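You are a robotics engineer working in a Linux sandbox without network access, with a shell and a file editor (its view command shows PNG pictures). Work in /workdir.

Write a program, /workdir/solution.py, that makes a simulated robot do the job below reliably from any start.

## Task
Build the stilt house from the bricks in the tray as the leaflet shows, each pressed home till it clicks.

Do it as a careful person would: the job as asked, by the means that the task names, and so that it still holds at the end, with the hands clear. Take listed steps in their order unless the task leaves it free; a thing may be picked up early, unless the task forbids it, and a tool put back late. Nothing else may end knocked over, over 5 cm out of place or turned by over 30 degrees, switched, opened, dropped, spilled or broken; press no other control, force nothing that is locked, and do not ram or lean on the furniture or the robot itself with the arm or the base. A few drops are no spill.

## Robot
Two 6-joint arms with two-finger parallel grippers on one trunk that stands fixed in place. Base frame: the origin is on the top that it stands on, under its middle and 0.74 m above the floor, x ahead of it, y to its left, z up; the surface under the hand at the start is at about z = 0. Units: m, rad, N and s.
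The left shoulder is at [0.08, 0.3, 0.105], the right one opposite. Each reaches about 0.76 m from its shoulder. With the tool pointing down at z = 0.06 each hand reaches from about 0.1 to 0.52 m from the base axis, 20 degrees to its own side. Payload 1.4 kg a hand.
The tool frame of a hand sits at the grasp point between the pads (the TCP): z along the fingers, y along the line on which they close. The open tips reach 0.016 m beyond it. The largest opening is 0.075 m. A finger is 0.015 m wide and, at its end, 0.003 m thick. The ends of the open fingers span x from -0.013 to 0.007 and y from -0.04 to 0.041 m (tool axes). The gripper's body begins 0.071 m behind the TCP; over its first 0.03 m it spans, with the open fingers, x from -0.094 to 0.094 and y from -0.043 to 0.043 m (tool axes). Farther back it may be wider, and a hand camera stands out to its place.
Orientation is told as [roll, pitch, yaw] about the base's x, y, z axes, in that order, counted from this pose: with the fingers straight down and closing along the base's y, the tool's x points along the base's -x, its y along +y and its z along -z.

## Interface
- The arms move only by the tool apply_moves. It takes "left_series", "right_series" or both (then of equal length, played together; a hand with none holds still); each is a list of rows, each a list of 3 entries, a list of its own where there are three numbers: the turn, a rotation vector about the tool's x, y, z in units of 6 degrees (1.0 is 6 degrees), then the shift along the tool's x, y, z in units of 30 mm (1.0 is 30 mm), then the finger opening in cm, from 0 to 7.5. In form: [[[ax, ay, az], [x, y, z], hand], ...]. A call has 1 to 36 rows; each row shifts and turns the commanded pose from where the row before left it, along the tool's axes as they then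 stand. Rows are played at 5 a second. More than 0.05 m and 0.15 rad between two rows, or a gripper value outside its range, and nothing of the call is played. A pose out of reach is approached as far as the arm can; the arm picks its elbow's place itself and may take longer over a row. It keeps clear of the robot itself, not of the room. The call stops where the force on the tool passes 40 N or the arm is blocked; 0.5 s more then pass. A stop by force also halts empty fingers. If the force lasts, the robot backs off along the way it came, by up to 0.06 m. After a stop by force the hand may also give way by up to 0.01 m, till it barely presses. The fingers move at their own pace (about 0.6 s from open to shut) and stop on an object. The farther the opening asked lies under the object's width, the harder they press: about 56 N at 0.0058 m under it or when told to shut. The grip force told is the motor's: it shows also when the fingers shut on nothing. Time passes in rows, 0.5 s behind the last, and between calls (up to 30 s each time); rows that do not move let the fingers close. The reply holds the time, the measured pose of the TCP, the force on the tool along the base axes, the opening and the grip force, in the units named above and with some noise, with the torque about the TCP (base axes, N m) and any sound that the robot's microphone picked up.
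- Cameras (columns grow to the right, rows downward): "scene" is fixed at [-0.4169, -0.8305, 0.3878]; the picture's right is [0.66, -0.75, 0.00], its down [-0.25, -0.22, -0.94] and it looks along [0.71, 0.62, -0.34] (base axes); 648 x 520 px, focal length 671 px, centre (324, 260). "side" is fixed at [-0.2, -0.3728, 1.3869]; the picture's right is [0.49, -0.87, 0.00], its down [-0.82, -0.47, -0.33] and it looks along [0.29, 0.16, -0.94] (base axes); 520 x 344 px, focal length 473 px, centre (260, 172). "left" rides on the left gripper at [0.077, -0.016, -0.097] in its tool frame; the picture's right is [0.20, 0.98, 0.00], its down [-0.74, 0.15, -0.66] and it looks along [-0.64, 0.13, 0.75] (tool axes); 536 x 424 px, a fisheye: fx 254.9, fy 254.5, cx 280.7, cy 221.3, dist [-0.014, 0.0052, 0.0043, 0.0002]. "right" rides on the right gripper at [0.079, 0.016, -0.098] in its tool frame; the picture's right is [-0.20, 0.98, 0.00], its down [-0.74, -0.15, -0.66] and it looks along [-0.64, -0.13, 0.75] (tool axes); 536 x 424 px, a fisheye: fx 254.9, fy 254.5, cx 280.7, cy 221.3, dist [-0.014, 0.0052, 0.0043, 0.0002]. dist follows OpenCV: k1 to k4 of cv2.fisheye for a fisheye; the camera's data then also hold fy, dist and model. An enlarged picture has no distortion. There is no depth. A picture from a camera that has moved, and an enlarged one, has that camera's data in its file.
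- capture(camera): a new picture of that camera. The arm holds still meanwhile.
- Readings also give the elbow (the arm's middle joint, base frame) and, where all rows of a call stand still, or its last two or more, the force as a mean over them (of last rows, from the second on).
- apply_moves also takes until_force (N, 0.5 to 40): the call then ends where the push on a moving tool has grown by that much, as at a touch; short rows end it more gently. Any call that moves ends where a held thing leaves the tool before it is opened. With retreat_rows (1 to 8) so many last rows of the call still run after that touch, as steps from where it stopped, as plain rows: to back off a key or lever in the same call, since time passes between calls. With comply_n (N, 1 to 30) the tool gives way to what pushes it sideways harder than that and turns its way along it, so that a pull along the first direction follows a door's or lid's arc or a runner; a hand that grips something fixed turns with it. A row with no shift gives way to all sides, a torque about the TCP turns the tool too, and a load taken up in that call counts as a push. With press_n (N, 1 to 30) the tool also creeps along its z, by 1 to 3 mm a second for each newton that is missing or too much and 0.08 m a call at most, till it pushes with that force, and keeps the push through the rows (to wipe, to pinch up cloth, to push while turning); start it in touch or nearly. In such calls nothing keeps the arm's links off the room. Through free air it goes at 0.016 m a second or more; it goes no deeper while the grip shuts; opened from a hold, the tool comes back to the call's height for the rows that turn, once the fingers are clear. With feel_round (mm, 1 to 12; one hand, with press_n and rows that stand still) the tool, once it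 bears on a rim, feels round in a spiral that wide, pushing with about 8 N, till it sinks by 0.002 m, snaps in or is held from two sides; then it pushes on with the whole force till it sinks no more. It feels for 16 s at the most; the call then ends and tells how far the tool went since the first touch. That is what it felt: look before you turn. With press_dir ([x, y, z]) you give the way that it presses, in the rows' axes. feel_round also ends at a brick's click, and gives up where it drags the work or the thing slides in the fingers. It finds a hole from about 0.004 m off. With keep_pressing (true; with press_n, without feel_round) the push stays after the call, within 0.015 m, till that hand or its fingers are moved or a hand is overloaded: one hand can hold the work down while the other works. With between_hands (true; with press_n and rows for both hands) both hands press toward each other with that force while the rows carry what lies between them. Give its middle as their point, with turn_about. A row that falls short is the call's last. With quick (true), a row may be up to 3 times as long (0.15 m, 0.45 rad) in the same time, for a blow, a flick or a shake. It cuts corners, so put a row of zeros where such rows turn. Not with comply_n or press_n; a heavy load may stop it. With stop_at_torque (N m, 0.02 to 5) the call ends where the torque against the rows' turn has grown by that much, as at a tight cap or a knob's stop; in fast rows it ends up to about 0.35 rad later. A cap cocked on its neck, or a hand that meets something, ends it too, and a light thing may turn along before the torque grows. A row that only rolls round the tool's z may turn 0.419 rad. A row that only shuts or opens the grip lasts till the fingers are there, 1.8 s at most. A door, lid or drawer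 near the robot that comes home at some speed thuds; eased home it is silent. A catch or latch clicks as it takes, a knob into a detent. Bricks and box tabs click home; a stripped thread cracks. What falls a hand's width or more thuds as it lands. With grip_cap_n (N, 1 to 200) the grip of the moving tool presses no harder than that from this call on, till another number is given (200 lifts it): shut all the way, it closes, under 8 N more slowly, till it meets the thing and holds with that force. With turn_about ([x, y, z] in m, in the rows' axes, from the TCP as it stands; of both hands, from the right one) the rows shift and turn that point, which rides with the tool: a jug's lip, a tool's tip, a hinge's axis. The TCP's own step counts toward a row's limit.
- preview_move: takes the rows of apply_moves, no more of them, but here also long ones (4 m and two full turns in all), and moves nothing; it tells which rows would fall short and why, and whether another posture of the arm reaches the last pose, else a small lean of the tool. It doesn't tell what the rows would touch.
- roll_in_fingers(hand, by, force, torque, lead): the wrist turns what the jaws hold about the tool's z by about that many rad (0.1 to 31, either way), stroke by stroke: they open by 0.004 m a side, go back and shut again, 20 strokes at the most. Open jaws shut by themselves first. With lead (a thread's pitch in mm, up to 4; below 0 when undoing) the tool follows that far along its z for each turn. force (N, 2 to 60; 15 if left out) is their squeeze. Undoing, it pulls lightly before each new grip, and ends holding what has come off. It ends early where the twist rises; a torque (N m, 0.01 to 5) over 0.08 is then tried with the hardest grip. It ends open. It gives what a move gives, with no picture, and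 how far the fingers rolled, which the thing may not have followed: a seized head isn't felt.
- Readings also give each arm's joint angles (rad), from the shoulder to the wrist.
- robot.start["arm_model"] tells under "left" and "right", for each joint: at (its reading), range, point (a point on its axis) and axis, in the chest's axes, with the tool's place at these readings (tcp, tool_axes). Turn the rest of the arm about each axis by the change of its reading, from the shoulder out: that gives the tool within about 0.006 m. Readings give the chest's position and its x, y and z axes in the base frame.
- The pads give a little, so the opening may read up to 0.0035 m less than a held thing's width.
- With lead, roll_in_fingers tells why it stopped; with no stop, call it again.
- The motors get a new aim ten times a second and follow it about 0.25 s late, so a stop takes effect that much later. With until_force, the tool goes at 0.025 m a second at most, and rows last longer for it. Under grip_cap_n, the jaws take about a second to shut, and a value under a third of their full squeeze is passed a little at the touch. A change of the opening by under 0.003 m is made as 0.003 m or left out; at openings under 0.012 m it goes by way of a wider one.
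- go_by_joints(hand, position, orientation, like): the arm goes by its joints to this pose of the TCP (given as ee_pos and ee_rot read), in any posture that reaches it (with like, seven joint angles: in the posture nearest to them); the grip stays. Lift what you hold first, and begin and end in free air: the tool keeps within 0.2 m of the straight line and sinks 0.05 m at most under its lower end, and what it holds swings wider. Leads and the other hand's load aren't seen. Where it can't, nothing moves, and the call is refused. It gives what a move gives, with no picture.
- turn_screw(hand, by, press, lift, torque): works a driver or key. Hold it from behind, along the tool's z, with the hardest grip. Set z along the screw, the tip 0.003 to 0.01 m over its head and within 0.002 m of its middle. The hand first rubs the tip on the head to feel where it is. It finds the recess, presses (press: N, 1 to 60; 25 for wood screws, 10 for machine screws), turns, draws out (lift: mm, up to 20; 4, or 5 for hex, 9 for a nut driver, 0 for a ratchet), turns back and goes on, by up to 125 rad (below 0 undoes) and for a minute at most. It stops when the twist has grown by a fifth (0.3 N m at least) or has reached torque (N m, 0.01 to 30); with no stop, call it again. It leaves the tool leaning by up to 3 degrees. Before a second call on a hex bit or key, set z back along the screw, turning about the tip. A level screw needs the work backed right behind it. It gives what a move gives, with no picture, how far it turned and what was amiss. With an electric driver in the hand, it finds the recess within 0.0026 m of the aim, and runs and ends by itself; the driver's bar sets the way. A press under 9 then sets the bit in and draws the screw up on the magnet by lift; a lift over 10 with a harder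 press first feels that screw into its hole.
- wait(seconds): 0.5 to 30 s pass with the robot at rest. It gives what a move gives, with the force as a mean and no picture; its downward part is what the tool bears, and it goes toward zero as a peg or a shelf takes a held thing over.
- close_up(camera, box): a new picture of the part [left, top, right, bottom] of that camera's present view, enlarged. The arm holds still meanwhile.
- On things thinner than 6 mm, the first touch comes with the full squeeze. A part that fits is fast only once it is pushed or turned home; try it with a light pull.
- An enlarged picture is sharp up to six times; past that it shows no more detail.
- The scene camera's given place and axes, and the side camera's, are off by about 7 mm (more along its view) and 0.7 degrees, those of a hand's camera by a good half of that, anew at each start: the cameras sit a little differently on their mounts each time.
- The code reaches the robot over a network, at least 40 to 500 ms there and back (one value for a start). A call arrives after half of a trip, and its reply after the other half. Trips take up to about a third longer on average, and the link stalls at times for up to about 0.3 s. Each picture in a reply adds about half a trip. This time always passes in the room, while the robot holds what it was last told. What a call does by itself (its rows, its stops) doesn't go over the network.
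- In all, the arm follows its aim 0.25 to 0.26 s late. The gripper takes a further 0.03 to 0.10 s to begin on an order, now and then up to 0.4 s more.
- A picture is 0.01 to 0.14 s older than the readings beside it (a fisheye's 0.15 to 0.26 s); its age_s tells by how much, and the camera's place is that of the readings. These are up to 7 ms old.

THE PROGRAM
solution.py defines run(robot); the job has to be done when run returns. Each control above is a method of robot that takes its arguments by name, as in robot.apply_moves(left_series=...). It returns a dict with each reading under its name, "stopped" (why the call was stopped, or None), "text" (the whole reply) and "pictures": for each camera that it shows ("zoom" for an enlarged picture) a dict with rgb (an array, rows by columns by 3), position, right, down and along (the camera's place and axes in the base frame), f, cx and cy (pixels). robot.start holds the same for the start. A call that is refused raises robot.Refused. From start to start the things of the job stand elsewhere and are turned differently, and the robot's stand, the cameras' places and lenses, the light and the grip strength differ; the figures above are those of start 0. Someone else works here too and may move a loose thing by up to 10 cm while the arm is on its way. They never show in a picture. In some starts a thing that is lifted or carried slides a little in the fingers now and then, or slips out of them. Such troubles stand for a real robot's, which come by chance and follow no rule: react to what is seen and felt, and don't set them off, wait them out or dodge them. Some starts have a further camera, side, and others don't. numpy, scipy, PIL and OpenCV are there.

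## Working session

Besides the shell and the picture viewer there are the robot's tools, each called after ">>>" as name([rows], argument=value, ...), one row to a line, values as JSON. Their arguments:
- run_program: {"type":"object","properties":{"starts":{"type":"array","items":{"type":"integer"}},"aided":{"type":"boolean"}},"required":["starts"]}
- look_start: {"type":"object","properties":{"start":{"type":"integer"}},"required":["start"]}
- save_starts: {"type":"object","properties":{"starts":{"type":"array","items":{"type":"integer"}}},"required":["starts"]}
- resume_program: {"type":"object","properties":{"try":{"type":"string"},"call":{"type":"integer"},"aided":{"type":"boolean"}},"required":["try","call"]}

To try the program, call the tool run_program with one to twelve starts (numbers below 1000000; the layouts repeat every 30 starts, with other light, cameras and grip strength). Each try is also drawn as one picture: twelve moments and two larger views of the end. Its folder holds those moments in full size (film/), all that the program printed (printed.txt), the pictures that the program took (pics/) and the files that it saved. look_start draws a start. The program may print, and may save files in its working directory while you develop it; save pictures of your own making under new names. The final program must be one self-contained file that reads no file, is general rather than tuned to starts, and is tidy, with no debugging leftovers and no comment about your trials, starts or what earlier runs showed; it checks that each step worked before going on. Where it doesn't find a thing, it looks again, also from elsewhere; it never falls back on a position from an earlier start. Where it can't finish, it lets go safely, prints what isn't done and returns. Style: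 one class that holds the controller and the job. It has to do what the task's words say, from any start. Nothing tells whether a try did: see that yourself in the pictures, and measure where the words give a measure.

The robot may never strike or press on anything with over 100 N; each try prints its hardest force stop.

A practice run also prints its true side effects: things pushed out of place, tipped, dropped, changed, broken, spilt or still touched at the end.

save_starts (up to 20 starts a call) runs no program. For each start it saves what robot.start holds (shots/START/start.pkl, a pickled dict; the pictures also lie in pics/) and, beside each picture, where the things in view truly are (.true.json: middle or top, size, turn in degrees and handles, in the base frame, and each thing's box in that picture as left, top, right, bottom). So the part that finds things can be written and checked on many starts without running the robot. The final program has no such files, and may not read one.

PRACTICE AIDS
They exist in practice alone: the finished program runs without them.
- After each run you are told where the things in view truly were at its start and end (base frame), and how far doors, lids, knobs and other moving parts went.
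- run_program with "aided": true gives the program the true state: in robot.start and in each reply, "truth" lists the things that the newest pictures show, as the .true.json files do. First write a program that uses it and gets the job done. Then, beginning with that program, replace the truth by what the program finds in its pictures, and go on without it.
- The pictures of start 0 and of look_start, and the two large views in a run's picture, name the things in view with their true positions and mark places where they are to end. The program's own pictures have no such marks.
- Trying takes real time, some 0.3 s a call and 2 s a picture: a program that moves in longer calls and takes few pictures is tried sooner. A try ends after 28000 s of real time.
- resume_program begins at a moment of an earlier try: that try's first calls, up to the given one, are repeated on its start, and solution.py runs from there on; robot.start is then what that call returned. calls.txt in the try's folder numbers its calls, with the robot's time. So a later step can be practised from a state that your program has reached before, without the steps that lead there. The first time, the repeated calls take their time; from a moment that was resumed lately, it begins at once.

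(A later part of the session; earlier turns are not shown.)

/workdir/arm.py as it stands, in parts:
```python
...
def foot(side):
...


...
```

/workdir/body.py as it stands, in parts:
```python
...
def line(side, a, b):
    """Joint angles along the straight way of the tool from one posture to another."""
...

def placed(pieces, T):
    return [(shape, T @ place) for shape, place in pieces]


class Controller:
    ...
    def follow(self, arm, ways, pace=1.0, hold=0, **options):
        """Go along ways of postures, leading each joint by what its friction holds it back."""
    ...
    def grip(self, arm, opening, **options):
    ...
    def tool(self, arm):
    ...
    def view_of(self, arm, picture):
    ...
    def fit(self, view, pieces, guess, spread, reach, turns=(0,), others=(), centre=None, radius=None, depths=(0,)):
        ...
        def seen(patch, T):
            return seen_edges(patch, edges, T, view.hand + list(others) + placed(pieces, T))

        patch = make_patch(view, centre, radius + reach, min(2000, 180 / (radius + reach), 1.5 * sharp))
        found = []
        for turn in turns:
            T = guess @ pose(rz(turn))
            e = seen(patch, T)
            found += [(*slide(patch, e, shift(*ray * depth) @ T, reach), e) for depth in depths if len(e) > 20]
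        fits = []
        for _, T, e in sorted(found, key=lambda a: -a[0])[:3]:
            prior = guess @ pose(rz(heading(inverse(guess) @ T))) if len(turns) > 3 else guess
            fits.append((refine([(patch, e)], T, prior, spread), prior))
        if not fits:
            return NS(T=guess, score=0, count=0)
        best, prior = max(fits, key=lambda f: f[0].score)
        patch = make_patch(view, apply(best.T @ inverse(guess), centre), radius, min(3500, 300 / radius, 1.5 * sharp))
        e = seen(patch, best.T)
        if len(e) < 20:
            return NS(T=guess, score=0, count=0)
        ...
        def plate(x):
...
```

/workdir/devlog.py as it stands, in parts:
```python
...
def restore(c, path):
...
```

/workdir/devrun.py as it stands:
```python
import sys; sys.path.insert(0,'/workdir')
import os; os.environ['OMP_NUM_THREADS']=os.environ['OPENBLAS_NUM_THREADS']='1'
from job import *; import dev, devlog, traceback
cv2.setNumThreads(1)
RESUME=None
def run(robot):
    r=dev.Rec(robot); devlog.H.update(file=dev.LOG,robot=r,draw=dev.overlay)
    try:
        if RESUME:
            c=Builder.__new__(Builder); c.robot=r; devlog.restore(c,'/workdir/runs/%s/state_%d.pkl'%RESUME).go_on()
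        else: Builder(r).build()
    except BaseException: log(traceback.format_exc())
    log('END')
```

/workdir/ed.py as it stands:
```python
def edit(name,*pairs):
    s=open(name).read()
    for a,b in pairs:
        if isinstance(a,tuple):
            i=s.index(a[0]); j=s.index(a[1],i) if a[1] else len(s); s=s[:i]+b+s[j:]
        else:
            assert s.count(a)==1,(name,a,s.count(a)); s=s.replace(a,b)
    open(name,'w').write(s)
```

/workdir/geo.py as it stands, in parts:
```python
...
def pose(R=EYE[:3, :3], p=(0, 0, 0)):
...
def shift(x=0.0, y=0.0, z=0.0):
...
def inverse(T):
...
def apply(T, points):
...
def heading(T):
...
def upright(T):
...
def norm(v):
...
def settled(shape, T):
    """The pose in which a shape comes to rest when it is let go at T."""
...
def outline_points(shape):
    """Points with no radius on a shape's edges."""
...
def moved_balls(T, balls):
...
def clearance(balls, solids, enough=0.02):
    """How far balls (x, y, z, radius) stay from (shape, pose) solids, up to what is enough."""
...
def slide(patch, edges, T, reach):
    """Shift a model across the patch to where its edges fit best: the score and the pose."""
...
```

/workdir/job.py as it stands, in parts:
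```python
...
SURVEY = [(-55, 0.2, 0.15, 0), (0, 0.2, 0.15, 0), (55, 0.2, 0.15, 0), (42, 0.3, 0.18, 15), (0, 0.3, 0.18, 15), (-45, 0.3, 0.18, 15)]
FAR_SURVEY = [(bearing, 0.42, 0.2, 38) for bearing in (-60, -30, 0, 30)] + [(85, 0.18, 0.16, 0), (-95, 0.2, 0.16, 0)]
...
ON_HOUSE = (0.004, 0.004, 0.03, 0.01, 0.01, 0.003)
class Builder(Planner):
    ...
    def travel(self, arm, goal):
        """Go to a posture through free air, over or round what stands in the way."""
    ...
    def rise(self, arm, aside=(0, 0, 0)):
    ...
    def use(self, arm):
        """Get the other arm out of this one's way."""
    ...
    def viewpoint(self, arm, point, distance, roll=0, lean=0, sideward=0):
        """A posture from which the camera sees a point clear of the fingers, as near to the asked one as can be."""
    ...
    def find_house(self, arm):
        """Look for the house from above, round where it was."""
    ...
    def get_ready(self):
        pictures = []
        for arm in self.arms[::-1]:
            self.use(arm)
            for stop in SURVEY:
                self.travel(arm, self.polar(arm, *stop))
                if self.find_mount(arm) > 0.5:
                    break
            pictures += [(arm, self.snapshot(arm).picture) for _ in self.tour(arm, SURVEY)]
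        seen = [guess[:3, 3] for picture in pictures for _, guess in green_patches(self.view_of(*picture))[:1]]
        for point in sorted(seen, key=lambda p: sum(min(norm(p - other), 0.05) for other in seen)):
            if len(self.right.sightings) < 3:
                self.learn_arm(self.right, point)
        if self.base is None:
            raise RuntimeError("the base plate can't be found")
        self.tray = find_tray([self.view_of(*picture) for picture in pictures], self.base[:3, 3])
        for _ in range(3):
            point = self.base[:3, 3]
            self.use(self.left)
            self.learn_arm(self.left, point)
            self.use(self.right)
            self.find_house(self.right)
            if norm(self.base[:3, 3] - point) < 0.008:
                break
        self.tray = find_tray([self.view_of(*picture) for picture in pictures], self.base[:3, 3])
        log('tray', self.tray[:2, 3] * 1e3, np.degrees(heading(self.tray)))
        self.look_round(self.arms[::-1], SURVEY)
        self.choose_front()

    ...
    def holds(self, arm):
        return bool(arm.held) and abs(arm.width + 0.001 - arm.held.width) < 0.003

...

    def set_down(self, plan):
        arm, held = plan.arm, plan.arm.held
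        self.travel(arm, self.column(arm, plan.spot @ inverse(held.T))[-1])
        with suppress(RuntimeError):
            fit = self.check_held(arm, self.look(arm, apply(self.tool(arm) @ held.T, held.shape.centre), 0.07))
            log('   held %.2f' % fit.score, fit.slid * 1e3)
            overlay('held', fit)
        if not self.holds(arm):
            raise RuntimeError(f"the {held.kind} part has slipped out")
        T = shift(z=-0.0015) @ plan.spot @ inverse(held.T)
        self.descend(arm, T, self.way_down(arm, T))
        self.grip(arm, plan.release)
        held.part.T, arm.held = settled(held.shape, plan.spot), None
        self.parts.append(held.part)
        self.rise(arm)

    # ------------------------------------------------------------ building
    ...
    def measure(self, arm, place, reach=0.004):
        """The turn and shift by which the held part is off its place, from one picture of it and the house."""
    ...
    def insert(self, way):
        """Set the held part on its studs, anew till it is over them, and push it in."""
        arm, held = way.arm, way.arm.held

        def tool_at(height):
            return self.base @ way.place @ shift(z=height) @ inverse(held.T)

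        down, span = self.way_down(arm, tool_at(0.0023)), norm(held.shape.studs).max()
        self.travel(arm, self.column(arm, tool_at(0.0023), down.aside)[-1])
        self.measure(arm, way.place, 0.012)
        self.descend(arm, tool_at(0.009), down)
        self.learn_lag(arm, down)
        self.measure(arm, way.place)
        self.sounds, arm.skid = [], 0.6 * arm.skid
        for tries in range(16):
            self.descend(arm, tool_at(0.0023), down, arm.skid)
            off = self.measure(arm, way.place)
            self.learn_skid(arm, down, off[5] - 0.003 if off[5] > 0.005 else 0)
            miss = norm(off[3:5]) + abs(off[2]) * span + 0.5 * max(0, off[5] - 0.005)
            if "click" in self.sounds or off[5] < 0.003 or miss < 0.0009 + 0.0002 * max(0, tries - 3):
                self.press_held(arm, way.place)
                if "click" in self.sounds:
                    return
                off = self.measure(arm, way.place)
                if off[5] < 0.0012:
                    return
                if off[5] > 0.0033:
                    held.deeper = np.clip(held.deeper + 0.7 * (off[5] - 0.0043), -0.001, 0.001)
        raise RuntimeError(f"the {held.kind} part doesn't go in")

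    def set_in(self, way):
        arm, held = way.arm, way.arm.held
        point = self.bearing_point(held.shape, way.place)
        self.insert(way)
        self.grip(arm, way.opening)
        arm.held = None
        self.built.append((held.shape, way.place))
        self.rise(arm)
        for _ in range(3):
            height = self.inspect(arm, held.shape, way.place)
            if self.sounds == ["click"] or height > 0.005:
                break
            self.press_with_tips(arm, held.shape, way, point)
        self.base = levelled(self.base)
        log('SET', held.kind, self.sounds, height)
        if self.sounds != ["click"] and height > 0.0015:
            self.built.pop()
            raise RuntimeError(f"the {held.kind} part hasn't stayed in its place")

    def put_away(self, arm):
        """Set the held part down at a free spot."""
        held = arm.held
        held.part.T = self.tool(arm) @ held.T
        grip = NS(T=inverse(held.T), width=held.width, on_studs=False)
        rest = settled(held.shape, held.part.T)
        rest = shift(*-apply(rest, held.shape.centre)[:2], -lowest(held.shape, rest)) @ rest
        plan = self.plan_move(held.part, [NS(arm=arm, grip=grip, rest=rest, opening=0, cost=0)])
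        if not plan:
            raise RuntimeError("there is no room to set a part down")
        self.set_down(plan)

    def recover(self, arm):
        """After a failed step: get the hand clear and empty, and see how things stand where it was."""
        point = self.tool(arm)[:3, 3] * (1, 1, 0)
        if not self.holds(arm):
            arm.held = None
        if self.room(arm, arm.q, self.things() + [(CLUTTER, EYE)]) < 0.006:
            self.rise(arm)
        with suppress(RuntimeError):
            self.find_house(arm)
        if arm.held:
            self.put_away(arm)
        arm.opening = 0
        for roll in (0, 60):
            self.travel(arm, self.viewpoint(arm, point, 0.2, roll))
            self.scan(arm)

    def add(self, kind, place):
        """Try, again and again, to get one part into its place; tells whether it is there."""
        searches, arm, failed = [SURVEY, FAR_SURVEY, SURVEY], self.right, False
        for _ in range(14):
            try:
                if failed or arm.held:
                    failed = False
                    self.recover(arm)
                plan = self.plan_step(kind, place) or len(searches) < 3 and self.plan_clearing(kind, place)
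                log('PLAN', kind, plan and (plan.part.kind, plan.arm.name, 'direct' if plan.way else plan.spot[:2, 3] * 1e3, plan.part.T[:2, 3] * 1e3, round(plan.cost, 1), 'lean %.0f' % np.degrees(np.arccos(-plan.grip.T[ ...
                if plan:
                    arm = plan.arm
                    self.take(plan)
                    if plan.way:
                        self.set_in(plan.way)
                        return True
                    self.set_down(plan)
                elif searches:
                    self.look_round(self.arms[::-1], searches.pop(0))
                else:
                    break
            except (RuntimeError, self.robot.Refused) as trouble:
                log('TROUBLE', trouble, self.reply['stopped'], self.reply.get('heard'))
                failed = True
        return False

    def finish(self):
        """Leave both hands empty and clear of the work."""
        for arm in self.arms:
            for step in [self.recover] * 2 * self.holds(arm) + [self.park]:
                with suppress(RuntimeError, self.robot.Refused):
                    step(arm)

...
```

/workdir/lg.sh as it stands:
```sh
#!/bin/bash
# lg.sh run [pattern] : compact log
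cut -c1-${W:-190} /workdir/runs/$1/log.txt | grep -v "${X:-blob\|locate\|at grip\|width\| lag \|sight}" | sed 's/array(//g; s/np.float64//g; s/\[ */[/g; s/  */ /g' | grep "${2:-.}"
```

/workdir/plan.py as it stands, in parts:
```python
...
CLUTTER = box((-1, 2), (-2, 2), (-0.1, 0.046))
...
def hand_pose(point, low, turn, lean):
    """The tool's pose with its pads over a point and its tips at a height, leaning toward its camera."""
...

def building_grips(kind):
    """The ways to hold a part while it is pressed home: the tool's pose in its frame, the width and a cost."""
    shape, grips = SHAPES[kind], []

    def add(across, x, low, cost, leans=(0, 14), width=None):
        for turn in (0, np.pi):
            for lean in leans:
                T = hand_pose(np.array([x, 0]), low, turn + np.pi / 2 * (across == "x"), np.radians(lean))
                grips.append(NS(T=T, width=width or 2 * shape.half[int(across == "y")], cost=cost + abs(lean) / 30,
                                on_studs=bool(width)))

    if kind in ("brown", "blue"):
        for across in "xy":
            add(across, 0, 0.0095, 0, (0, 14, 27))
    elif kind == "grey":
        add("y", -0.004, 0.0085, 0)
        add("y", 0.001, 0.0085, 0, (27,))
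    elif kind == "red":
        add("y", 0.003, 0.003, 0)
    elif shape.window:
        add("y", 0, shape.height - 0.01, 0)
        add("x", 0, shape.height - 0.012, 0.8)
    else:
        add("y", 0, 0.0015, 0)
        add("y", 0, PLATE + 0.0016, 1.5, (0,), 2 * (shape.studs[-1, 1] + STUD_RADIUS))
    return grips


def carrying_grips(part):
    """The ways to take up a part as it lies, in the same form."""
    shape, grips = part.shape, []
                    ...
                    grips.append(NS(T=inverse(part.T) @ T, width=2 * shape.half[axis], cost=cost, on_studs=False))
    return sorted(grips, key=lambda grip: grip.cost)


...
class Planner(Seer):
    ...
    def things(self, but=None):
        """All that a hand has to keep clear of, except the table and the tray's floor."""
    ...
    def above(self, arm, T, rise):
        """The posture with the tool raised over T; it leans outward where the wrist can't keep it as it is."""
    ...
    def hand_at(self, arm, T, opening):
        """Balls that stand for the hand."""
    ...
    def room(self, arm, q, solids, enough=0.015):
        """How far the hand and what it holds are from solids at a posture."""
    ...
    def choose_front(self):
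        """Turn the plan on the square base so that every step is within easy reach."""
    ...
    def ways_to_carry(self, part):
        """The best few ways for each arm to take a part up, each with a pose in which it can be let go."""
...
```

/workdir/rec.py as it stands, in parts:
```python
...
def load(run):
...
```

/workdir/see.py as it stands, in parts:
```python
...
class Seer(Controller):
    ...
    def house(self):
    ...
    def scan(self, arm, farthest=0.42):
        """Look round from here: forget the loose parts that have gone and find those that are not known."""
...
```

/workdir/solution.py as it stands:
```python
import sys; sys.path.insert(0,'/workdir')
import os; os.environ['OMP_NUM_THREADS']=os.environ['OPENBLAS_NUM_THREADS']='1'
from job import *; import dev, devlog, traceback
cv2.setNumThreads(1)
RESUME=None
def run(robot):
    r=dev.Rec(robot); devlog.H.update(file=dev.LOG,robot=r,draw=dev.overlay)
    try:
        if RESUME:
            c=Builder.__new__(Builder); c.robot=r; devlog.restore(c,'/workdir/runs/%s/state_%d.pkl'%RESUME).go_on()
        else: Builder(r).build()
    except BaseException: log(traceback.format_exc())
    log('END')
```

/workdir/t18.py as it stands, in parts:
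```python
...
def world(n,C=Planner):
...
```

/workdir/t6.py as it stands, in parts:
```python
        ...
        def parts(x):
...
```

```bash
cd /workdir && grep -l "left the tool" runs/*/log.txt; grep -h "left the tool" runs/*/log.txt | cut -c1-250;  W=170 ./lg.sh 017_start102 "TROU\|SET\|PLAN" | head -40
```

```text
runs/017_start104/log.txt
 979 1448 102 TROUBLE the right arm was stopped stopped in row 8 (right hand): the held thing left the tool; the commanded pose is now the measured one None
 116 136 13 PLAN brown ('brown', 'right', 'direct', [240.9 , -512.61]), (2.2), 'lean 0')
 152 180 15 SET brown ['click'] -0.00033337042599397744
 152 180 15 PLAN brown ('brown', 'right', 'direct', [375.44, 40.28]), (2.5), 'lean 0')
 180 224 16 SET brown ['click'] 1.0
 180 224 17 PLAN brown ('brown', 'right', 'direct', [432.13, -583.3 ]), (2.8), 'lean 0')
 184 228 17 TROUBLE the brown part has gone None None
 205 255 25 PLAN brown False
 254 301 35 PLAN brown ('brown', 'right', [390.08, -4.13]), [404.34, 2.84]), (3.2), 'lean 148')
 260 310 35 TROUBLE the brown part has gone None thud
 275 335 41 PLAN brown ('brown', 'right', [374.13, -574.85]), [370.12, -626.52]), (3.9), 'lean 148')
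 286 348 43 TROUBLE the brown part has gone None None
 303 376 49 PLAN brown ('brown', 'right', 'direct', [263.07, -529.43]), (2.1), 'lean 0')
 318 399 50 TROUBLE the house isn't where it was None None
 338 429 56 PLAN brown ('brown', 'right', 'direct', [260.74, -360.39]), (2.1), 'lean 0')
 354 452 57 TROUBLE the house isn't where it was None None
 375 485 62 PLAN brown ('brown', 'right', 'direct', [260.88, -380.39]), (2.1), 'lean 0')
 379 490 63 TROUBLE the brown part has gone None None
 388 502 65 PLAN brown ('brown', 'right', 'direct', [431.71, -580.17]), (2.7), 'lean 0')
 425 552 68 SET brown ['click'] 1.0
 425 552 68 PLAN brown ('brown', 'right', 'direct', [442.69, -501.05]), (3.1), 'lean 14')
 429 555 68 TROUBLE the brown part has gone None None
 439 568 71 PLAN brown False
 478 608 76 PLAN brown ('brown', 'right', 'direct', [443.03, -504.79]), (3.5), 'lean 14')
 482 612 77 TROUBLE the brown part has gone None None
 493 625 80 PLAN brown ('grey', 'right', [301.72, -500.11]), [263.43, -426.01]), (-1.7), 'lean 0')
 508 647 81 PLAN brown None
 546 696 85 PLAN brown None
 580 733 88 PLAN brown None
```

```bash
cd /workdir && W=170 ./lg.sh 017_start104 | awk '$1>=925 && $1<=1010' | cut -c1-150 | head -40; python3 q.py 017_start104 968 980
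```

```text
 928 1364 86 PLAN grey ('grey', 'right', 'direct', [292.99, -348.77]), (3.9), 'lean 27')
 942 1384 88 TROUBLE the house isn't where it was None None
 945 1386 92 house 0.23 [6.47 0.12 -2108.93 58.66 87.22 13.66]
 948 1394 96 house 0.08 [0.25 -8.24 2547.5 -59.48 57.97 4.12]
 951 1403 100 house 0.19 [1.12 -5.48 2031.49 116.85 13.85 5.83]
 953 1411 100 held 0.55 [-0.21 34.18 2.47 -0.47 0.34 0.51]
 967 1428 102 PLAN grey ('grey', 'right', 'direct', [332.56, -327.93]), (3.9), 'lean 27')
 979 1448 102 TROUBLE the right arm was stopped stopped in row 8 (right hand): the held thing left the tool; the commanded pose is now the measured on
 983 1451 107 house 0.52 [-0.67 -0.63 -586.66 73.48 -18.54 1.49]
 987 1462 108 PLAN grey False
968 apply 18 4.6 t1434.5 [ 335.6 -323.3   77.5] F [3.6, 0.8, 1.3] w45.8 0.1   
973 apply 4 4.6 t1438.2 [ 332.3 -319.3   55.4] F [-0.1, -0.9, 2.7] w45.8 0.1   
975 apply 2 4.6 t1439.9 [ 333.6 -310.6   55.9] F [3.5, -1.4, 0.5] w45.8 0.0   
976 apply 7 4.6 t1442.0 [ 332. -317.   34.] F [0.4, 0.6, 2.1] w45.8 0.1   
977 apply 2 0.0 t1443.5 [ 332.  -317.3   33.7] F [-0.5, 0.6, 5.5] w30.8 59.4   
978 apply 6 0.0 t1445.5 [ 324.7 -316.4   70.8] F [0.9, 1.6, -3.7] w30.8 59.1 pop  
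979 apply 10 0.0 t1448.0 [ 263.1 -214.3   82.3] F [2.3, 0.6, 1.2] w0.0 28.8  stopped in row 8 (right hand): the held thing left the tool; the commanded pose is now the measured one 
980 go_by 0  t1449.0 [ 263.2 -214.8   82.2] F [0.1, -0.2, 0.9] w0.0 28.8   
```

```bash
cd /workdir && python3 - <<'E'
from ed import edit
edit('job.py',
('''        self.measure(arm, way.place, 0.012)
''','''        self.measure(arm, way.place, 0.012)
        if min(clearance(self.hand_at(arm, tool_at(0), width), self.house()) for width in (held.width, way.opening)) < -0.0008:
            raise RuntimeError(f"the {held.kind} part sits badly in the fingers")
'''),
('''        self.insert(way)
        self.grip(arm, way.opening)
        arm.held = None
        self.built.append((held.shape, way.place))
        self.rise(arm)
''','''        self.insert(way)
        self.built.append((held.shape, way.place))
        self.let_go(arm, way.opening)
'''),
('''        self.grip(arm, plan.release)
        held.part.T, arm.held = settled(held.shape, plan.spot), None
        self.parts.append(held.part)
        self.rise(arm)
''','''        held.part.T = settled(held.shape, plan.spot)
        self.parts.append(held.part)
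        self.let_go(arm, plan.release)
'''),
('''    def set_down(self, plan):''','''    def let_go(self, arm, opening):
        """Open the fingers and draw them up; if something stops them, they first rise with the least gap."""
        width, arm.held = arm.held.width, None
        self.grip(arm, opening)
        if arm.width < opening - 0.0015:
            log('   wedged', arm.width)
            self.grip(arm, width + 0.0004)
            self.follow(arm, [line(arm.side, arm.q, self.above(arm, self.tool(arm), 0.005))], pace=0.2, hold=1)
            self.grip(arm, opening)
        self.rise(arm)

    def set_down(self, plan):'''),
('''        return bool(arm.held) and abs(arm.width + 0.001 - arm.held.width) < 0.003''','''        return bool(arm.held and abs(arm.width + 0.001 - arm.held.width) < 0.003)'''),
('''        searches, arm, failed = [SURVEY, FAR_SURVEY, SURVEY], self.right, False
''','''        searches, arm, failed, self.doubt = [SURVEY, FAR_SURVEY, SURVEY], self.right, False, 0
'''),
('''                failed = True
        return False''','''                failed, self.doubt = True, self.doubt + 0.5
        return False'''),
)
E
(python3 t18.py 0 1 2 3 4 5 6 7 8 9 10 11 12 13 14 > o1.txt &  python3 t18.py 15 16 17 18 19 20 21 22 23 25 26 27 28 29 24 > o2.txt; wait); cat o1.txt o2.txt
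```

```text
0 4s m14 f-13 bro 1.6 bro 1.6 bro 1.6 bro 1.7 bei 1.9 R> bei 4.9 whi 1.9 whi 1.9 yel 2.3 L> yel 2.6 red 1.7 red 2.3 bla 2.3 R> gre 3.0 blu 2.7
1 3s m13 f-120 bro 1.6 bro 1.6 bro 1.6 bro 1.7 bei 1.9 bei 4.8 whi 1.9 whi 2.1 yel 2.3 R> yel 2.5 red 1.9 red 1.8 bla 2.6 gre 3.2 blu 2.6
2 4s m12 f-2 bro 1.5 bro 1.8 bro 2.0 bro 1.9 bei 1.8 R> bei 5.1 whi 1.8 whi 2.0 yel 2.4 yel 2.8 red 1.8 red 2.3 bla 3.0 R> gre 2.9 blu 2.9
3 5s m6 f-106 bro 1.6 bro 1.6 bro 1.8 L> bro 1.8 bei 1.7 L> bei 4.7 whi 2.1 whi 2.0 yel 2.4 L> yel 2.5 red 2.4 R> red 2.0 bla 2.5 gre 3.7 blu 2.7
4 4s m15 f-175 bro 1.6 bro 1.6 bro 1.6 bro 1.8 bei 1.9 bei 5.2 whi 1.7 whi 3.6 yel 2.3 yel 2.6 red 1.8 R> red 1.7 bla 2.2 R> gre 3.7 blu 11.5
5 4s m17 f-17 bro 1.6 bro 1.6 bro 1.6 bro 1.6 bei 1.8 bei 5.0 whi 1.8 whi 4.2 yel 2.4 L> yel 2.6 red 1.7 red 2.4 bla 2.2 gre 3.0 blu 2.6
6 6s m7 f-102 bro 1.7 bro 1.7 bro 1.8 L> bro 2.0 bei 1.9 L> bei 4.6 whi 2.1 whi 2.0 L> yel 2.3 L> yel 2.6 red 2.6 red 2.1 bla 2.6 R> gre 2.9 blu 2.5
7 4s m9 f-160 bro 1.6 bro 1.6 bro 1.6 bro 2.2 bei 1.7 R> bei 4.9 whi 1.7 whi 4.2 yel 2.4 yel 2.8 red 2.1 red 1.7 bla 2.2 gre 3.3 blu 2.4
8 4s m15 f-19 bro 1.6 bro 1.7 bro 1.7 bro 2.1 bei 1.7 bei 4.8 whi 1.8 whi 2.5 yel 2.2 yel 2.6 red 1.8 L> red 2.5 bla 2.2 gre 3.1 blu 2.9
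9 4s m9 f-157 bro 1.7 bro 1.6 bro 1.7 bro 2.2 bei 1.8 bei 4.8 whi 1.6 whi 2.0 yel 2.3 yel 2.6 red 2.0 red 1.7 bla 2.2 gre 4.4 blu 2.9
10 4s m11 f-48 bro 1.5 bro 1.9 bro 1.5 bro 2.0 bei 1.6 L> bei 4.6 whi 2.1 whi 2.3 yel 2.1 yel 2.5 red 2.1 red 2.9 bla 2.6 gre 2.7 blu 2.6
11 4s m7 f-121 bro 1.6 bro 1.7 bro 2.1 L> bro 1.9 bei 1.9 L> bei 4.9 whi 2.0 whi 3.1 yel 2.4 L> yel 2.5 red 2.9 red 2.1 bla 3.4 gre 3.1 blu 3.3
12 4s m12 f-3 bro 1.6 bro 1.9 bro 2.0 bro 2.0 bei 2.2 R> bei 4.7 whi 1.7 whi 1.8 yel 2.3 yel 2.8 red 1.7 red 2.2 bla 2.2 R> gre 3.2 blu 2.8
13 6s m11 f-131 bro 1.5 bro 1.9 bro 1.8 bro 2.0 bei 2.0 L> bei 4.9 whi 1.8 whi 1.9 L> yel 2.3 L> yel 2.6 red 2.2 red 2.3 bla 2.5 gre 2.9 blu 2.7
14 6s m5 f-146 bro 1.5 bro 1.6 bro 1.7 bro 2.1 bei 1.9 L> bei 4.9 whi 1.6 whi 1.7 yel 2.5 L> yel 2.7 red 1.8 R> red 1.8 bla 2.3 R> gre 3.0 blu 3.2
15 5s m7 f12 bro 1.5 bro 1.5 bro 1.5 bro 1.9 bei 1.7 R> bei 4.7 whi 1.7 whi 2.2 yel 2.6 L> yel 2.6 red 1.7 red 2.1 bla 2.2 gre 5.6 blu 2.9
16 6s m5 f-166 bro 1.6 bro 1.6 bro 1.8 L> bro 1.6 bei 1.9 R> bei 5.1 whi 1.7 whi 1.7 yel 2.5 yel 2.7 red 2.6 red 2.1 bla 2.3 R> gre 3.2 L> blu 2.6
17 6s m9 f-147 bro 1.5 bro 1.5 bro 1.6 bro 1.8 bei 1.7 L> bei 4.7 whi 1.7 whi 1.7 yel 2.5 L> yel 2.7 red 2.1 red 1.6 bla 2.3 R> gre 2.8 L> blu 2.8
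18 4s m15 f-126 bro 1.6 bro 1.6 bro 1.6 bro 1.6 bei 1.8 L> bei 4.9 whi 1.7 whi 1.8 yel 2.6 L> yel 2.7 red 2.0 red 2.0 bla 2.2 gre 2.9 blu 2.7
19 4s m13 f-160 bro 1.5 bro 1.5 bro 1.5 bro 1.5 bei 1.8 bei 5.2 whi 1.7 whi 4.1 yel 2.5 L^0.98 yel 2.6 red 1.7 red 1.8 bla 2.5 R> gre 2.8 blu 6.6
20 5s m7 f-0 bro 1.5 bro 1.6 bro 1.6 bro 1.7 bei 1.7 L> bei 4.9 whi 1.9 whi 1.9 yel 2.4 yel 3.0 red 1.6 red 2.6 bla 2.4 gre 3.3 L> blu 2.8
21 5s m6 f-1 bro 1.5 bro 1.6 bro 1.9 bro 2.0 bei 1.8 R> bei 4.9 whi 1.9 whi 2.2 yel 2.3 L> yel 2.6 red 1.7 red 2.2 bla 2.2 gre 3.0 blu 2.3
22 5s m6 f-9 bro 1.5 bro 1.6 bro 1.7 bro 1.8 bei 1.7 R> bei 4.8 whi 1.8 whi 1.8 yel 2.2 L> yel 2.5 red 1.7 red 3.3 bla 2.1 R> gre 2.8 blu 2.7
23 4s m4 f-95 bro 1.6 bro 1.7 bro 1.9 bro 3.1 bei 1.7 L> bei 4.8 whi 1.9 whi 2.1 yel 2.4 L> yel 2.6 red 2.1 red 1.7 bla 2.5 R> gre 3.2 blu 2.7
25 5s m15 f-12 bro 1.6 bro 1.6 bro 1.6 bro 1.7 bei 1.8 bei 4.9 whi 3.6 R> whi 1.7 yel 2.4 yel 2.5 red 1.7 red 2.2 bla 2.2 R> gre 3.8 blu 2.5
26 5s m6 f-22 bro 1.6 bro 1.6 bro 1.7 bro 1.9 bei 1.7 R> bei 4.8 whi 2.0 whi 3.1 yel 2.3 R> yel 2.6 red 1.7 R> red 2.5 BLACK! gre 2.7 blu 2.9
27 9s m7 f-115 bro 1.6 bro 1.6 bro 1.6 L> bro 2.0 bei 1.9 L(red)> BEIGE! whi 2.0 whi 2.1 L> yel 2.3 L> yel 2.6 R> red 2.3 L> red 2.0 bla 2.5 R> gre 2.8 L> blu 2.7
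28 5s m13 f-143 bro 1.5 bro 1.6 bro 1.8 bro 2.9 bei 1.7 L> bei 4.7 whi 1.7 whi 1.8 yel 2.4 L> yel 2.6 red 2.0 red 2.0 bla 3.0 gre 3.9 blu 2.9
29 3s m10 f-18 bro 1.6 bro 1.7 bro 1.7 bro 2.5 bei 1.7 L> bei 4.7 whi 1.9 whi 1.9 yel 2.2 yel 2.8 red 2.7 red 2.2 bla 2.3 gre 3.0 blu 2.7
24 6s m15 f-141 bro 1.5 bro 1.9 bro 2.3 BROWN! bei 2.0 R(grey)> R(red)> BEIGE! whi 1.7 whi 1.9 yel 2.5 yel 3.1 red 1.8 red 1.9 R> bla 2.3 R> gre 3.3 blu 2.7
```

```bash
cd /workdir && cat > t28.py <<'E'
from t18 import *
for n,kind in ((26,'black'),(27,'beige'),(24,'brown'),(24,'beige')):
    c=world(n)
    print(n,'tray',c.tray[:2,3],np.degrees(heading(c.tray)),'base',c.base[:2,3])
    for p in c.parts:
        if p.kind==kind:
            print('  ',kind,p.T[:3,3],'%.0f'%np.degrees(heading(p.T)),'dist R %.3f L %.3f'%(norm(p.T[:2,3]-foot(1)[:2]),norm(p.T[:2,3]-foot(-1)[:2])),'in tray',apply(inverse(c.tray),p.T[:3,3])[:2],len(c.ways_to_carry(p)),
             [(o.kind,round(float(clearance(moved_balls(p.T,outline_points(p.shape)),[(o.shape,o.T)],.05))*1e3)) for o in c.parts if o is not p and norm(o.T[:2,3]-p.T[:2,3])<.11])
E
python3 t28.py; python3 - <<'E'
import cv2,numpy as np,glob
ims=[]
for n in (26,27,24):
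    f=[x for x in glob.glob(f'/workdir/shots/{n}/pics/*side.png')] or glob.glob(f'/workdir/shots/{n}/pics/*scene.png')
    im=cv2.imread(f[0]); ims.append(cv2.resize(im,(int(im.shape[1]*440/im.shape[0]),440)))
cv2.imwrite('/workdir/v/a.jpg',np.hstack(ims))
E
```

```text
26 tray [ 0.33 -0.22] 0.0 base [ 0.34 -0.21]
   black [ 0.22 -0.55  0.  ] 91 dist R 0.296 L 0.863 in tray [-0.11 -0.33] 0 [('brown', 23)]
27 tray [ 0.33 -0.08] 0.0 base [ 0.35 -0.1 ]
   beige [ 0.37 -0.34  0.  ] 92 dist R 0.310 L 0.712 in tray [ 0.04 -0.27] 8 [('brown', 25), ('brown', 22), ('white', 44), ('red', 25)]
   beige [0.43 0.1  0.  ] 90 dist R 0.548 L 0.422 in tray [0.1  0.18] 0 [('red', 27)]
24 tray [ 0.44 -0.16] 45.0 base [ 0.35 -0.14]
   brown [ 0.61 -0.19  0.  ] 6 dist R 0.560 L 0.737 in tray [ 0.09 -0.14] 8 [('red', 17)]
   brown [ 0.76 -0.42  0.  ] -149 dist R 0.711 L 1.004 in tray [ 0.04 -0.41] 0 []
   brown [ 0.29 -0.06  0.  ] 133 dist R 0.335 L 0.422 in tray [-0.04  0.19] 16 [('yellow', 43), ('red', 25)]
   brown [ 0.54 -0.31  0.  ] 92 dist R 0.476 L 0.777 in tray [-0.04 -0.17] 8 [('red', 30)]
24 tray [ 0.44 -0.16] 45.0 base [ 0.35 -0.14]
   beige [ 0.68 -0.3   0.  ] 124 dist R 0.615 L 0.861 in tray [ 0.06 -0.26] 0 [('grey', 18)]
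   beige [0.25 0.08 0.  ] -44 dist R 0.423 L 0.292 in tray [0.03 0.31] 16 [('yellow', 32), ('red', 28), ('blue', 20)]
```

View /workdir/v/a.jpg

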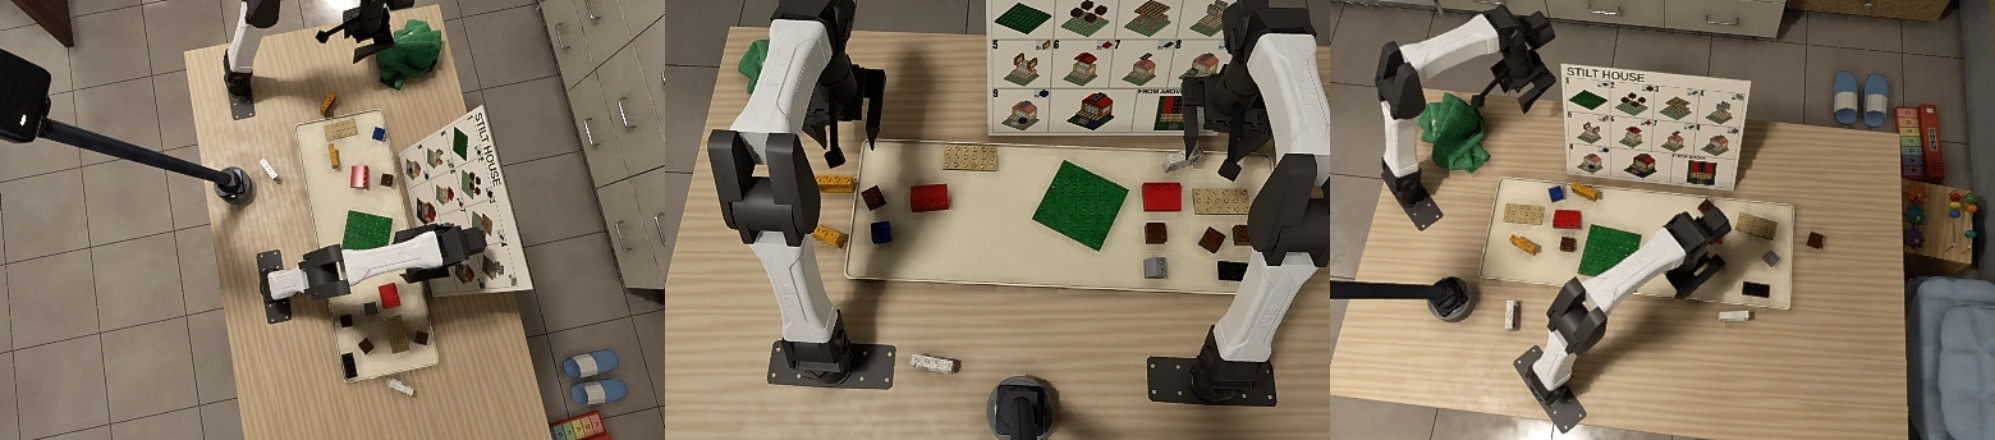

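```bash
cd /workdir && python3 - <<'E'
from ed import edit
edit('plan.py',
('''    return sorted(grips, key=lambda grip: grip.cost)
''','''    if upright(part.T) and shape.height == PLATE:
        for along in (0, PITCH, -PITCH):
            grips += [stud_grip(shape, along, turn, lean, 2 + 25 * abs(along)) for turn in (0, np.pi) for lean in (0, 14, -14)]
    return sorted(grips, key=lambda grip: grip.cost)
'''),
('''def building_grips(kind):''','''def stud_grip(shape, along, turn, lean, cost):
    """A grip across a plate's rows of studs, which needs no room beside the plate."""
    T = hand_pose(np.array([along, 0]), PLATE + 0.0016, turn, np.radians(lean))
    return NS(T=T, width=2 * (shape.studs[-1, 1] + STUD_RADIUS), cost=cost + abs(lean) / 30, on_studs=True)


def building_grips(kind):'''),
('''    def add(across, x, low, cost, leans=(0, 14), width=None):''','''    def add(across, x, low, cost, leans=(0, 14)):'''),
('''                grips.append(NS(T=T, width=width or 2 * shape.half[int(across == "y")], cost=cost + abs(lean) / 30,
                                on_studs=bool(width)))''','''                grips.append(NS(T=T, width=2 * shape.half[int(across == "y")], cost=cost + abs(lean) / 30, on_studs=False))'''),
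('''        add("y", 0, PLATE + 0.0016, 1.5, (0,), 2 * (shape.studs[-1, 1] + STUD_RADIUS))
''','''        grips += [stud_grip(shape, 0, turn, 0, 1.5) for turn in (0, np.pi)]
'''))
E
python3 t18.py 26 27 24
cat > t29.py <<'E'
# offline test of the house search on recorded views
from job import *; import rec,devlog,sys,glob,time,re
np.set_printoptions(precision=1,suppress=True,linewidth=200)
run='017_start105'; start,calls=rec.load(run)
c=devlog.restore(Builder.__new__(Builder),f'runs/{run}/state_642.pkl'); arm=c.right; arm.width=.0306
hs=[int(l.split()[0]) for l in open(f'runs/{run}/log.txt') if ' house 0' in l and 'measure' not in l and 'inspect' not in l and int(l.split()[0])>642][:10]
for n in hs:
    out=[]
    def pic(n):
        p=rec.pic(calls,n); return p
    if calls[n-1][0]!='close_up': continue
    view=c.view_of(arm,pic(n)); wide=c.view_of(arm,pic(n-1))
    for d in ((0,0),(.015,.01),(-.025,.01),(.0,-.035)):
        t=time.process_time()
        fit=c.fit(view,c.built,pose(rz(heading(c.base)),(*(c.base[:2,3]+d),TRAY)),ON_HOUSE,.04,np.arange(0,2*np.pi,np.radians(3)))
        out.append('%.2f %s'%(fit.score,(gap(c.base,fit.T)[2:5]*1e3).round()))
    print(n,*out,'%.1fs'%(time.process_time()-t))
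E
python3 t29.py
```

```text
26 5s m6 f-22 bro 1.6 bro 1.6 bro 1.7 bro 1.9 bei 1.7 R> bei 4.8 whi 2.0 whi 3.1 yel 2.3 R> yel 2.6 red 1.7 R> red 2.5 R> bla 2.1 gre 2.7 blu 2.9
27 8s m7 f-115 bro 1.6 bro 1.6 bro 1.6 L> bro 2.0 bei 1.9 L> bei 5.2 whi 2.0 whi 2.1 L> yel 2.4 L> yel 2.6 R> red 2.3 L> red 2.1 bla 2.5 R> gre 2.8 L> blu 2.7
24 6s m15 f-141 bro 1.5 bro 1.9 bro 2.3 BROWN! bei 2.0 R(grey)> R(red)> BEIGE! whi 1.7 whi 1.9 yel 2.5 yel 3.1 red 1.8 red 1.9 R> bla 2.3 R> gre 3.3 blu 2.7
678 0.45 [ 6.  0. -1.] 0.24 [-2758.    -8.    30.] 0.43 [ 6.  0. -1.] 0.44 [ 6.  0. -1.] 4.5s
681 0.44 [8. 1. 1.] 0.45 [9. 1. 1.] 0.44 [8. 1. 1.] 0.43 [8. 1. 1.] 4.5s
719 0.43 [7. 0. 0.] 0.25 [-2751.   -12.    41.] 0.43 [7. 0. 0.] 0.42 [5. 0. 0.] 4.2s
722 0.45 [10.  1.  1.] 0.45 [10.  1.  1.] 0.44 [10.  1.  1.] 0.44 [9. 1. 1.] 4.4s
762 0.45 [14.  0.  1.] 0.23 [31. -3. 14.] 0.45 [14.  0.  1.] 0.44 [14.  1.  1.] 4.2s
765 0.44 [16.  1.  3.] 0.45 [16.  1.  3.] 0.44 [16.  1.  3.] 0.43 [15.  1.  4.] 4.6s
808 0.45 [38.  1.  5.] 0.46 [37.  2.  5.] 0.17 [-49.   6.  -4.] 0.44 [37.  2.  5.] 4.5s
811 0.44 [43.  2.  6.] 0.45 [43.  2.  6.] 0.44 [43.  2.  6.] 0.44 [42.  2.  6.] 4.7s
861 0.45 [66.  3. 10.] 0.47 [66.  3. 10.] 0.16 [-57.   7.  -4.] 0.44 [64.  3. 10.] 4.5s
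864 0.44 [72.  3. 12.] 0.44 [72.  3. 12.] 0.43 [72.  3. 12.] 0.43 [70.  3. 12.] 4.7s
```

```bash
cd /workdir && python3 - <<'E'
from ed import edit
edit('body.py',
('''        fits = []
        for _, T, e in sorted(found, key=lambda a: -a[0])[:3]:
''','''        if reach > 0.02:
            again = [on_plane(T, view.camera[:3, 3], guess[2, 3]) for _, T, _ in sorted(found, key=lambda a: -a[0])[:8]]
            found = [(*slide(patch, e, T, reach), e) for T in again for e in [seen(patch, T)] if len(e) > 20]
        fits = []
        for _, T, e in sorted(found, key=lambda a: -a[0])[:3]:
'''),
('''def placed(''','''def on_plane(T, eye, z):
    """A pose moved along the line of sight to a height."""
    return shift(*(T[:3, 3] - eye) * (z - T[2, 3]) / (T[2, 3] - eye[2])) @ T


def placed('''))
E
python3 t29.py
```

```text
678 0.45 [ 6.  0. -1.] 0.47 [ 6.  0. -1.] 0.43 [ 6.  0. -1.] 0.44 [ 6.  0. -1.] 4.9s
681 0.44 [8. 1. 1.] 0.45 [9. 1. 1.] 0.44 [8. 1. 1.] 0.43 [8. 1. 1.] 5.0s
719 0.43 [7. 0. 0.] 0.45 [6. 0. 0.] 0.42 [7. 0. 0.] 0.42 [7. 0. 0.] 4.6s
722 0.45 [10.  1.  1.] 0.45 [10.  1.  1.] 0.44 [10.  1.  1.] 0.44 [9. 1. 1.] 5.4s
762 0.45 [15.  0.  1.] 0.47 [15.  0.  1.] 0.43 [14.  0.  1.] 0.45 [14.  0.  1.] 5.2s
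765 0.44 [16.  1.  3.] 0.45 [16.  1.  3.] 0.44 [16.  1.  3.] 0.43 [16.  1.  4.] 5.1s
808 0.45 [38.  1.  5.] 0.46 [38.  1.  5.] 0.42 [38.  1.  5.] 0.43 [38.  1.  5.] 4.9s
811 0.44 [43.  2.  6.] 0.45 [43.  2.  6.] 0.44 [42.  2.  6.] 0.43 [42.  2.  6.] 5.3s
861 0.45 [65.  3. 10.] 0.47 [66.  3. 10.] 0.43 [65.  3. 10.] 0.44 [65.  3. 10.] 4.9s
864 0.44 [72.  3. 12.] 0.44 [72.  3. 12.] 0.43 [72.  3. 12.] 0.43 [71.  3. 12.] 5.1s
```

```bash
cd /workdir && grep -n "on_plane\|def let_go\|self.doubt\|own_room\|stud_grip" *.py | grep -v "^t[0-9]" | cut -c1-150; diff devrun.py solution.py && echo same; grep -n "def find_house" -A 19 job.py
```

```text
arm.py:55:def own_room(side, q):
body.py:33:def on_plane(T, eye, z):
body.py:155:            again = [on_plane(T, view.camera[:3, 3], guess[2, 3]) for _, T, _ in sorted(found, key=lambda a: -a[0])[:8]]
job.py:292:    def let_go(self, arm, opening):
job.py:468:        searches, arm, failed, self.doubt = [SURVEY, FAR_SURVEY, SURVEY], self.right, False, 0
job.py:489:                failed, self.doubt = True, self.doubt + 0.5
plan.py:16:def stud_grip(shape, along, turn, lean, cost):
plan.py:45:        grips += [stud_grip(shape, 0, turn, 0, 1.5) for turn in (0, np.pi)]
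plan.py:69:            grips += [stud_grip(shape, along, turn, lean, 2 + 25 * abs(along)) for turn in (0, np.pi) for lean in (0, 14, -14)]
plan.py:149:        cost = 0.003 / rooms[best] + 0.08 / joint_room(q) + 0.2 * abs(q[5]) + 100 * max(0, 0.015 - own_room(arm.side, q))
plan.py:150:        return NS(q=q, opening=width + 2 * gaps[best], cost=cost + self.doubt * self.random.random())
plan.py:165:                    tight = 150 * max(0, 0.015 - own_room(arm.side, pushing)) + 40 * max(0, 0.03 - joint_room(pushing))
see.py:22:        self.parts, self.doubt = [], 0
same
164:    def find_house(self, arm):
165-        """Look for the house from above, round where it was."""
166-        for distance, roll in ((0.24, 0), (0.3, 50), (0.34, -50)):
167-            with suppress(RuntimeError):
168-                self.travel(arm, self.viewpoint(arm, self.base[:3, 3], distance, roll))
169-                view, held = self.snapshot(arm), self.carried(arm)
170-                green = [on_level(view, outline, 0.01)[:, :2] for outline in blobs(greens(view, held + [(LEAFLET, self.tray)]), 100)]
171-                green = [points for points in green if norm(points.mean(0) - self.base[:2, 3]) < 0.18]
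172-                middle = cv2.minAreaRect(np.vstack(green).astype(np.float32))[0] if green else self.base[:2, 3]
173-                view = self.look(arm, (*middle, 0.02), 0.14) or view
174-                turns = np.arange(0, 2 * np.pi / (1 if self.built[1:] else 4), np.radians(3))
175-                fit = self.fit(view, self.built, pose(rz(heading(self.base)), (*middle, TRAY)), ON_HOUSE, 0.03, turns, held)
176-                log('   house %.2f' % fit.score, gap(self.base, fit.T) * 1e3)
177-                overlay('house', fit)
178-                if fit.score > 0.35:
179-                    self.base = levelled(fit.T)
180-                    return
181-        raise RuntimeError("the house can't be found")
182-
183-    def look_round(self, arms, stops):
```

```bash
cd /workdir && python3 - <<'E'
from ed import edit
edit('job.py',
(('    def recover(self, arm):','    def add(self, kind, place):'),'''    def get_clear(self, arm):
        """Get the hand up from where a step has failed."""
        if not self.holds(arm):
            arm.held = None
        if self.room(arm, arm.q, self.things() + [(CLUTTER, EYE)]) < 0.006:
            self.rise(arm)

    def recover(self, arm):
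        """After a failed step: get the hand clear and empty, and see how things stand where it was."""
        point = self.tool(arm)[:3, 3] * (1, 1, 0)
        self.get_clear(arm)
        self.find_house(arm)
        if not self.built[1:]:
            self.choose_front()
        self.put_away(arm)
        arm.opening = 0
        for roll in (0, 60):
            self.travel(arm, self.viewpoint(arm, point, 0.2, roll))
            self.scan(arm)

'''),
('''        """Set the held part down at a free spot."""
        held = arm.held
''','''        """Set the held part, if there is one, down at a free spot."""
        held = arm.held
        if not held:
            return
'''),
('''            for step in [self.recover] * 2 * self.holds(arm) + [self.park]:''','''            for step in [self.get_clear, self.put_away] * 2 + [self.get_clear, self.park]:'''),
)
E
grep -n "def add" -B3 -A30 job.py | cut -c1-140; cat ed.py
```

```text
469-            self.travel(arm, self.viewpoint(arm, point, 0.2, roll))
470-            self.scan(arm)
471-
472:    def add(self, kind, place):
473-        """Try, again and again, to get one part into its place; tells whether it is there."""
474-        searches, arm, failed, self.doubt = [SURVEY, FAR_SURVEY, SURVEY], self.right, False, 0
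475-        for _ in range(14):
476-            try:
477-                if failed or arm.held:
478-                    failed = False
479-                    self.recover(arm)
480-                plan = self.plan_step(kind, place) or len(searches) < 3 and self.plan_clearing(kind, place)
481-                log('PLAN', kind, plan and (plan.part.kind, plan.arm.name, 'direct' if plan.way else plan.spot[:2, 3] * 1e3, plan.part.T
482-                if plan:
483-                    arm = plan.arm
484-                    self.take(plan)
485-                    if plan.way:
486-                        self.set_in(plan.way)
487-                        return True
488-                    self.set_down(plan)
489-                elif searches:
490-                    self.look_round(self.arms[::-1], searches.pop(0))
491-                else:
492-                    break
493-            except (RuntimeError, self.robot.Refused) as trouble:
494-                log('TROUBLE', trouble, self.reply['stopped'], self.reply.get('heard'))
495-                failed, self.doubt = True, self.doubt + 0.5
496-        return False
497-
498-    def finish(self):
499-        """Leave both hands empty and clear of the work."""
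500-        for arm in self.arms:
501-            for step in [self.get_clear, self.put_away] * 2 + [self.get_clear, self.park]:
502-                with suppress(RuntimeError, self.robot.Refused):
def edit(name,*pairs):
    s=open(name).read()
    for a,b in pairs:
        if isinstance(a,tuple):
            i=s.index(a[0]); j=s.index(a[1],i) if a[1] else len(s); s=s[:i]+b+s[j:]
        else:
            assert s.count(a)==1,(name,a,s.count(a)); s=s.replace(a,b)
    open(name,'w').write(s)
```

```bash
cd /workdir && python3 - <<'E'
from ed import edit
edit('job.py',
('''        self.find_house(arm)
        if not self.built[1:]:
            self.choose_front()
        self.put_away(arm)
''','''        self.find_house(self.right)
        if not self.built[1:]:
            self.choose_front()
        self.use(arm)
        self.put_away(arm)
'''),
('''        """Look for the house from above, round where it was."""
''','''        """Look for the house from above, round where it was."""
        self.use(arm)
'''),
('''            self.use(self.right)
            self.find_house(self.right)
''','''            self.find_house(self.right)
'''))
E
python3 -c "import job"
```

```text
(no output)
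```

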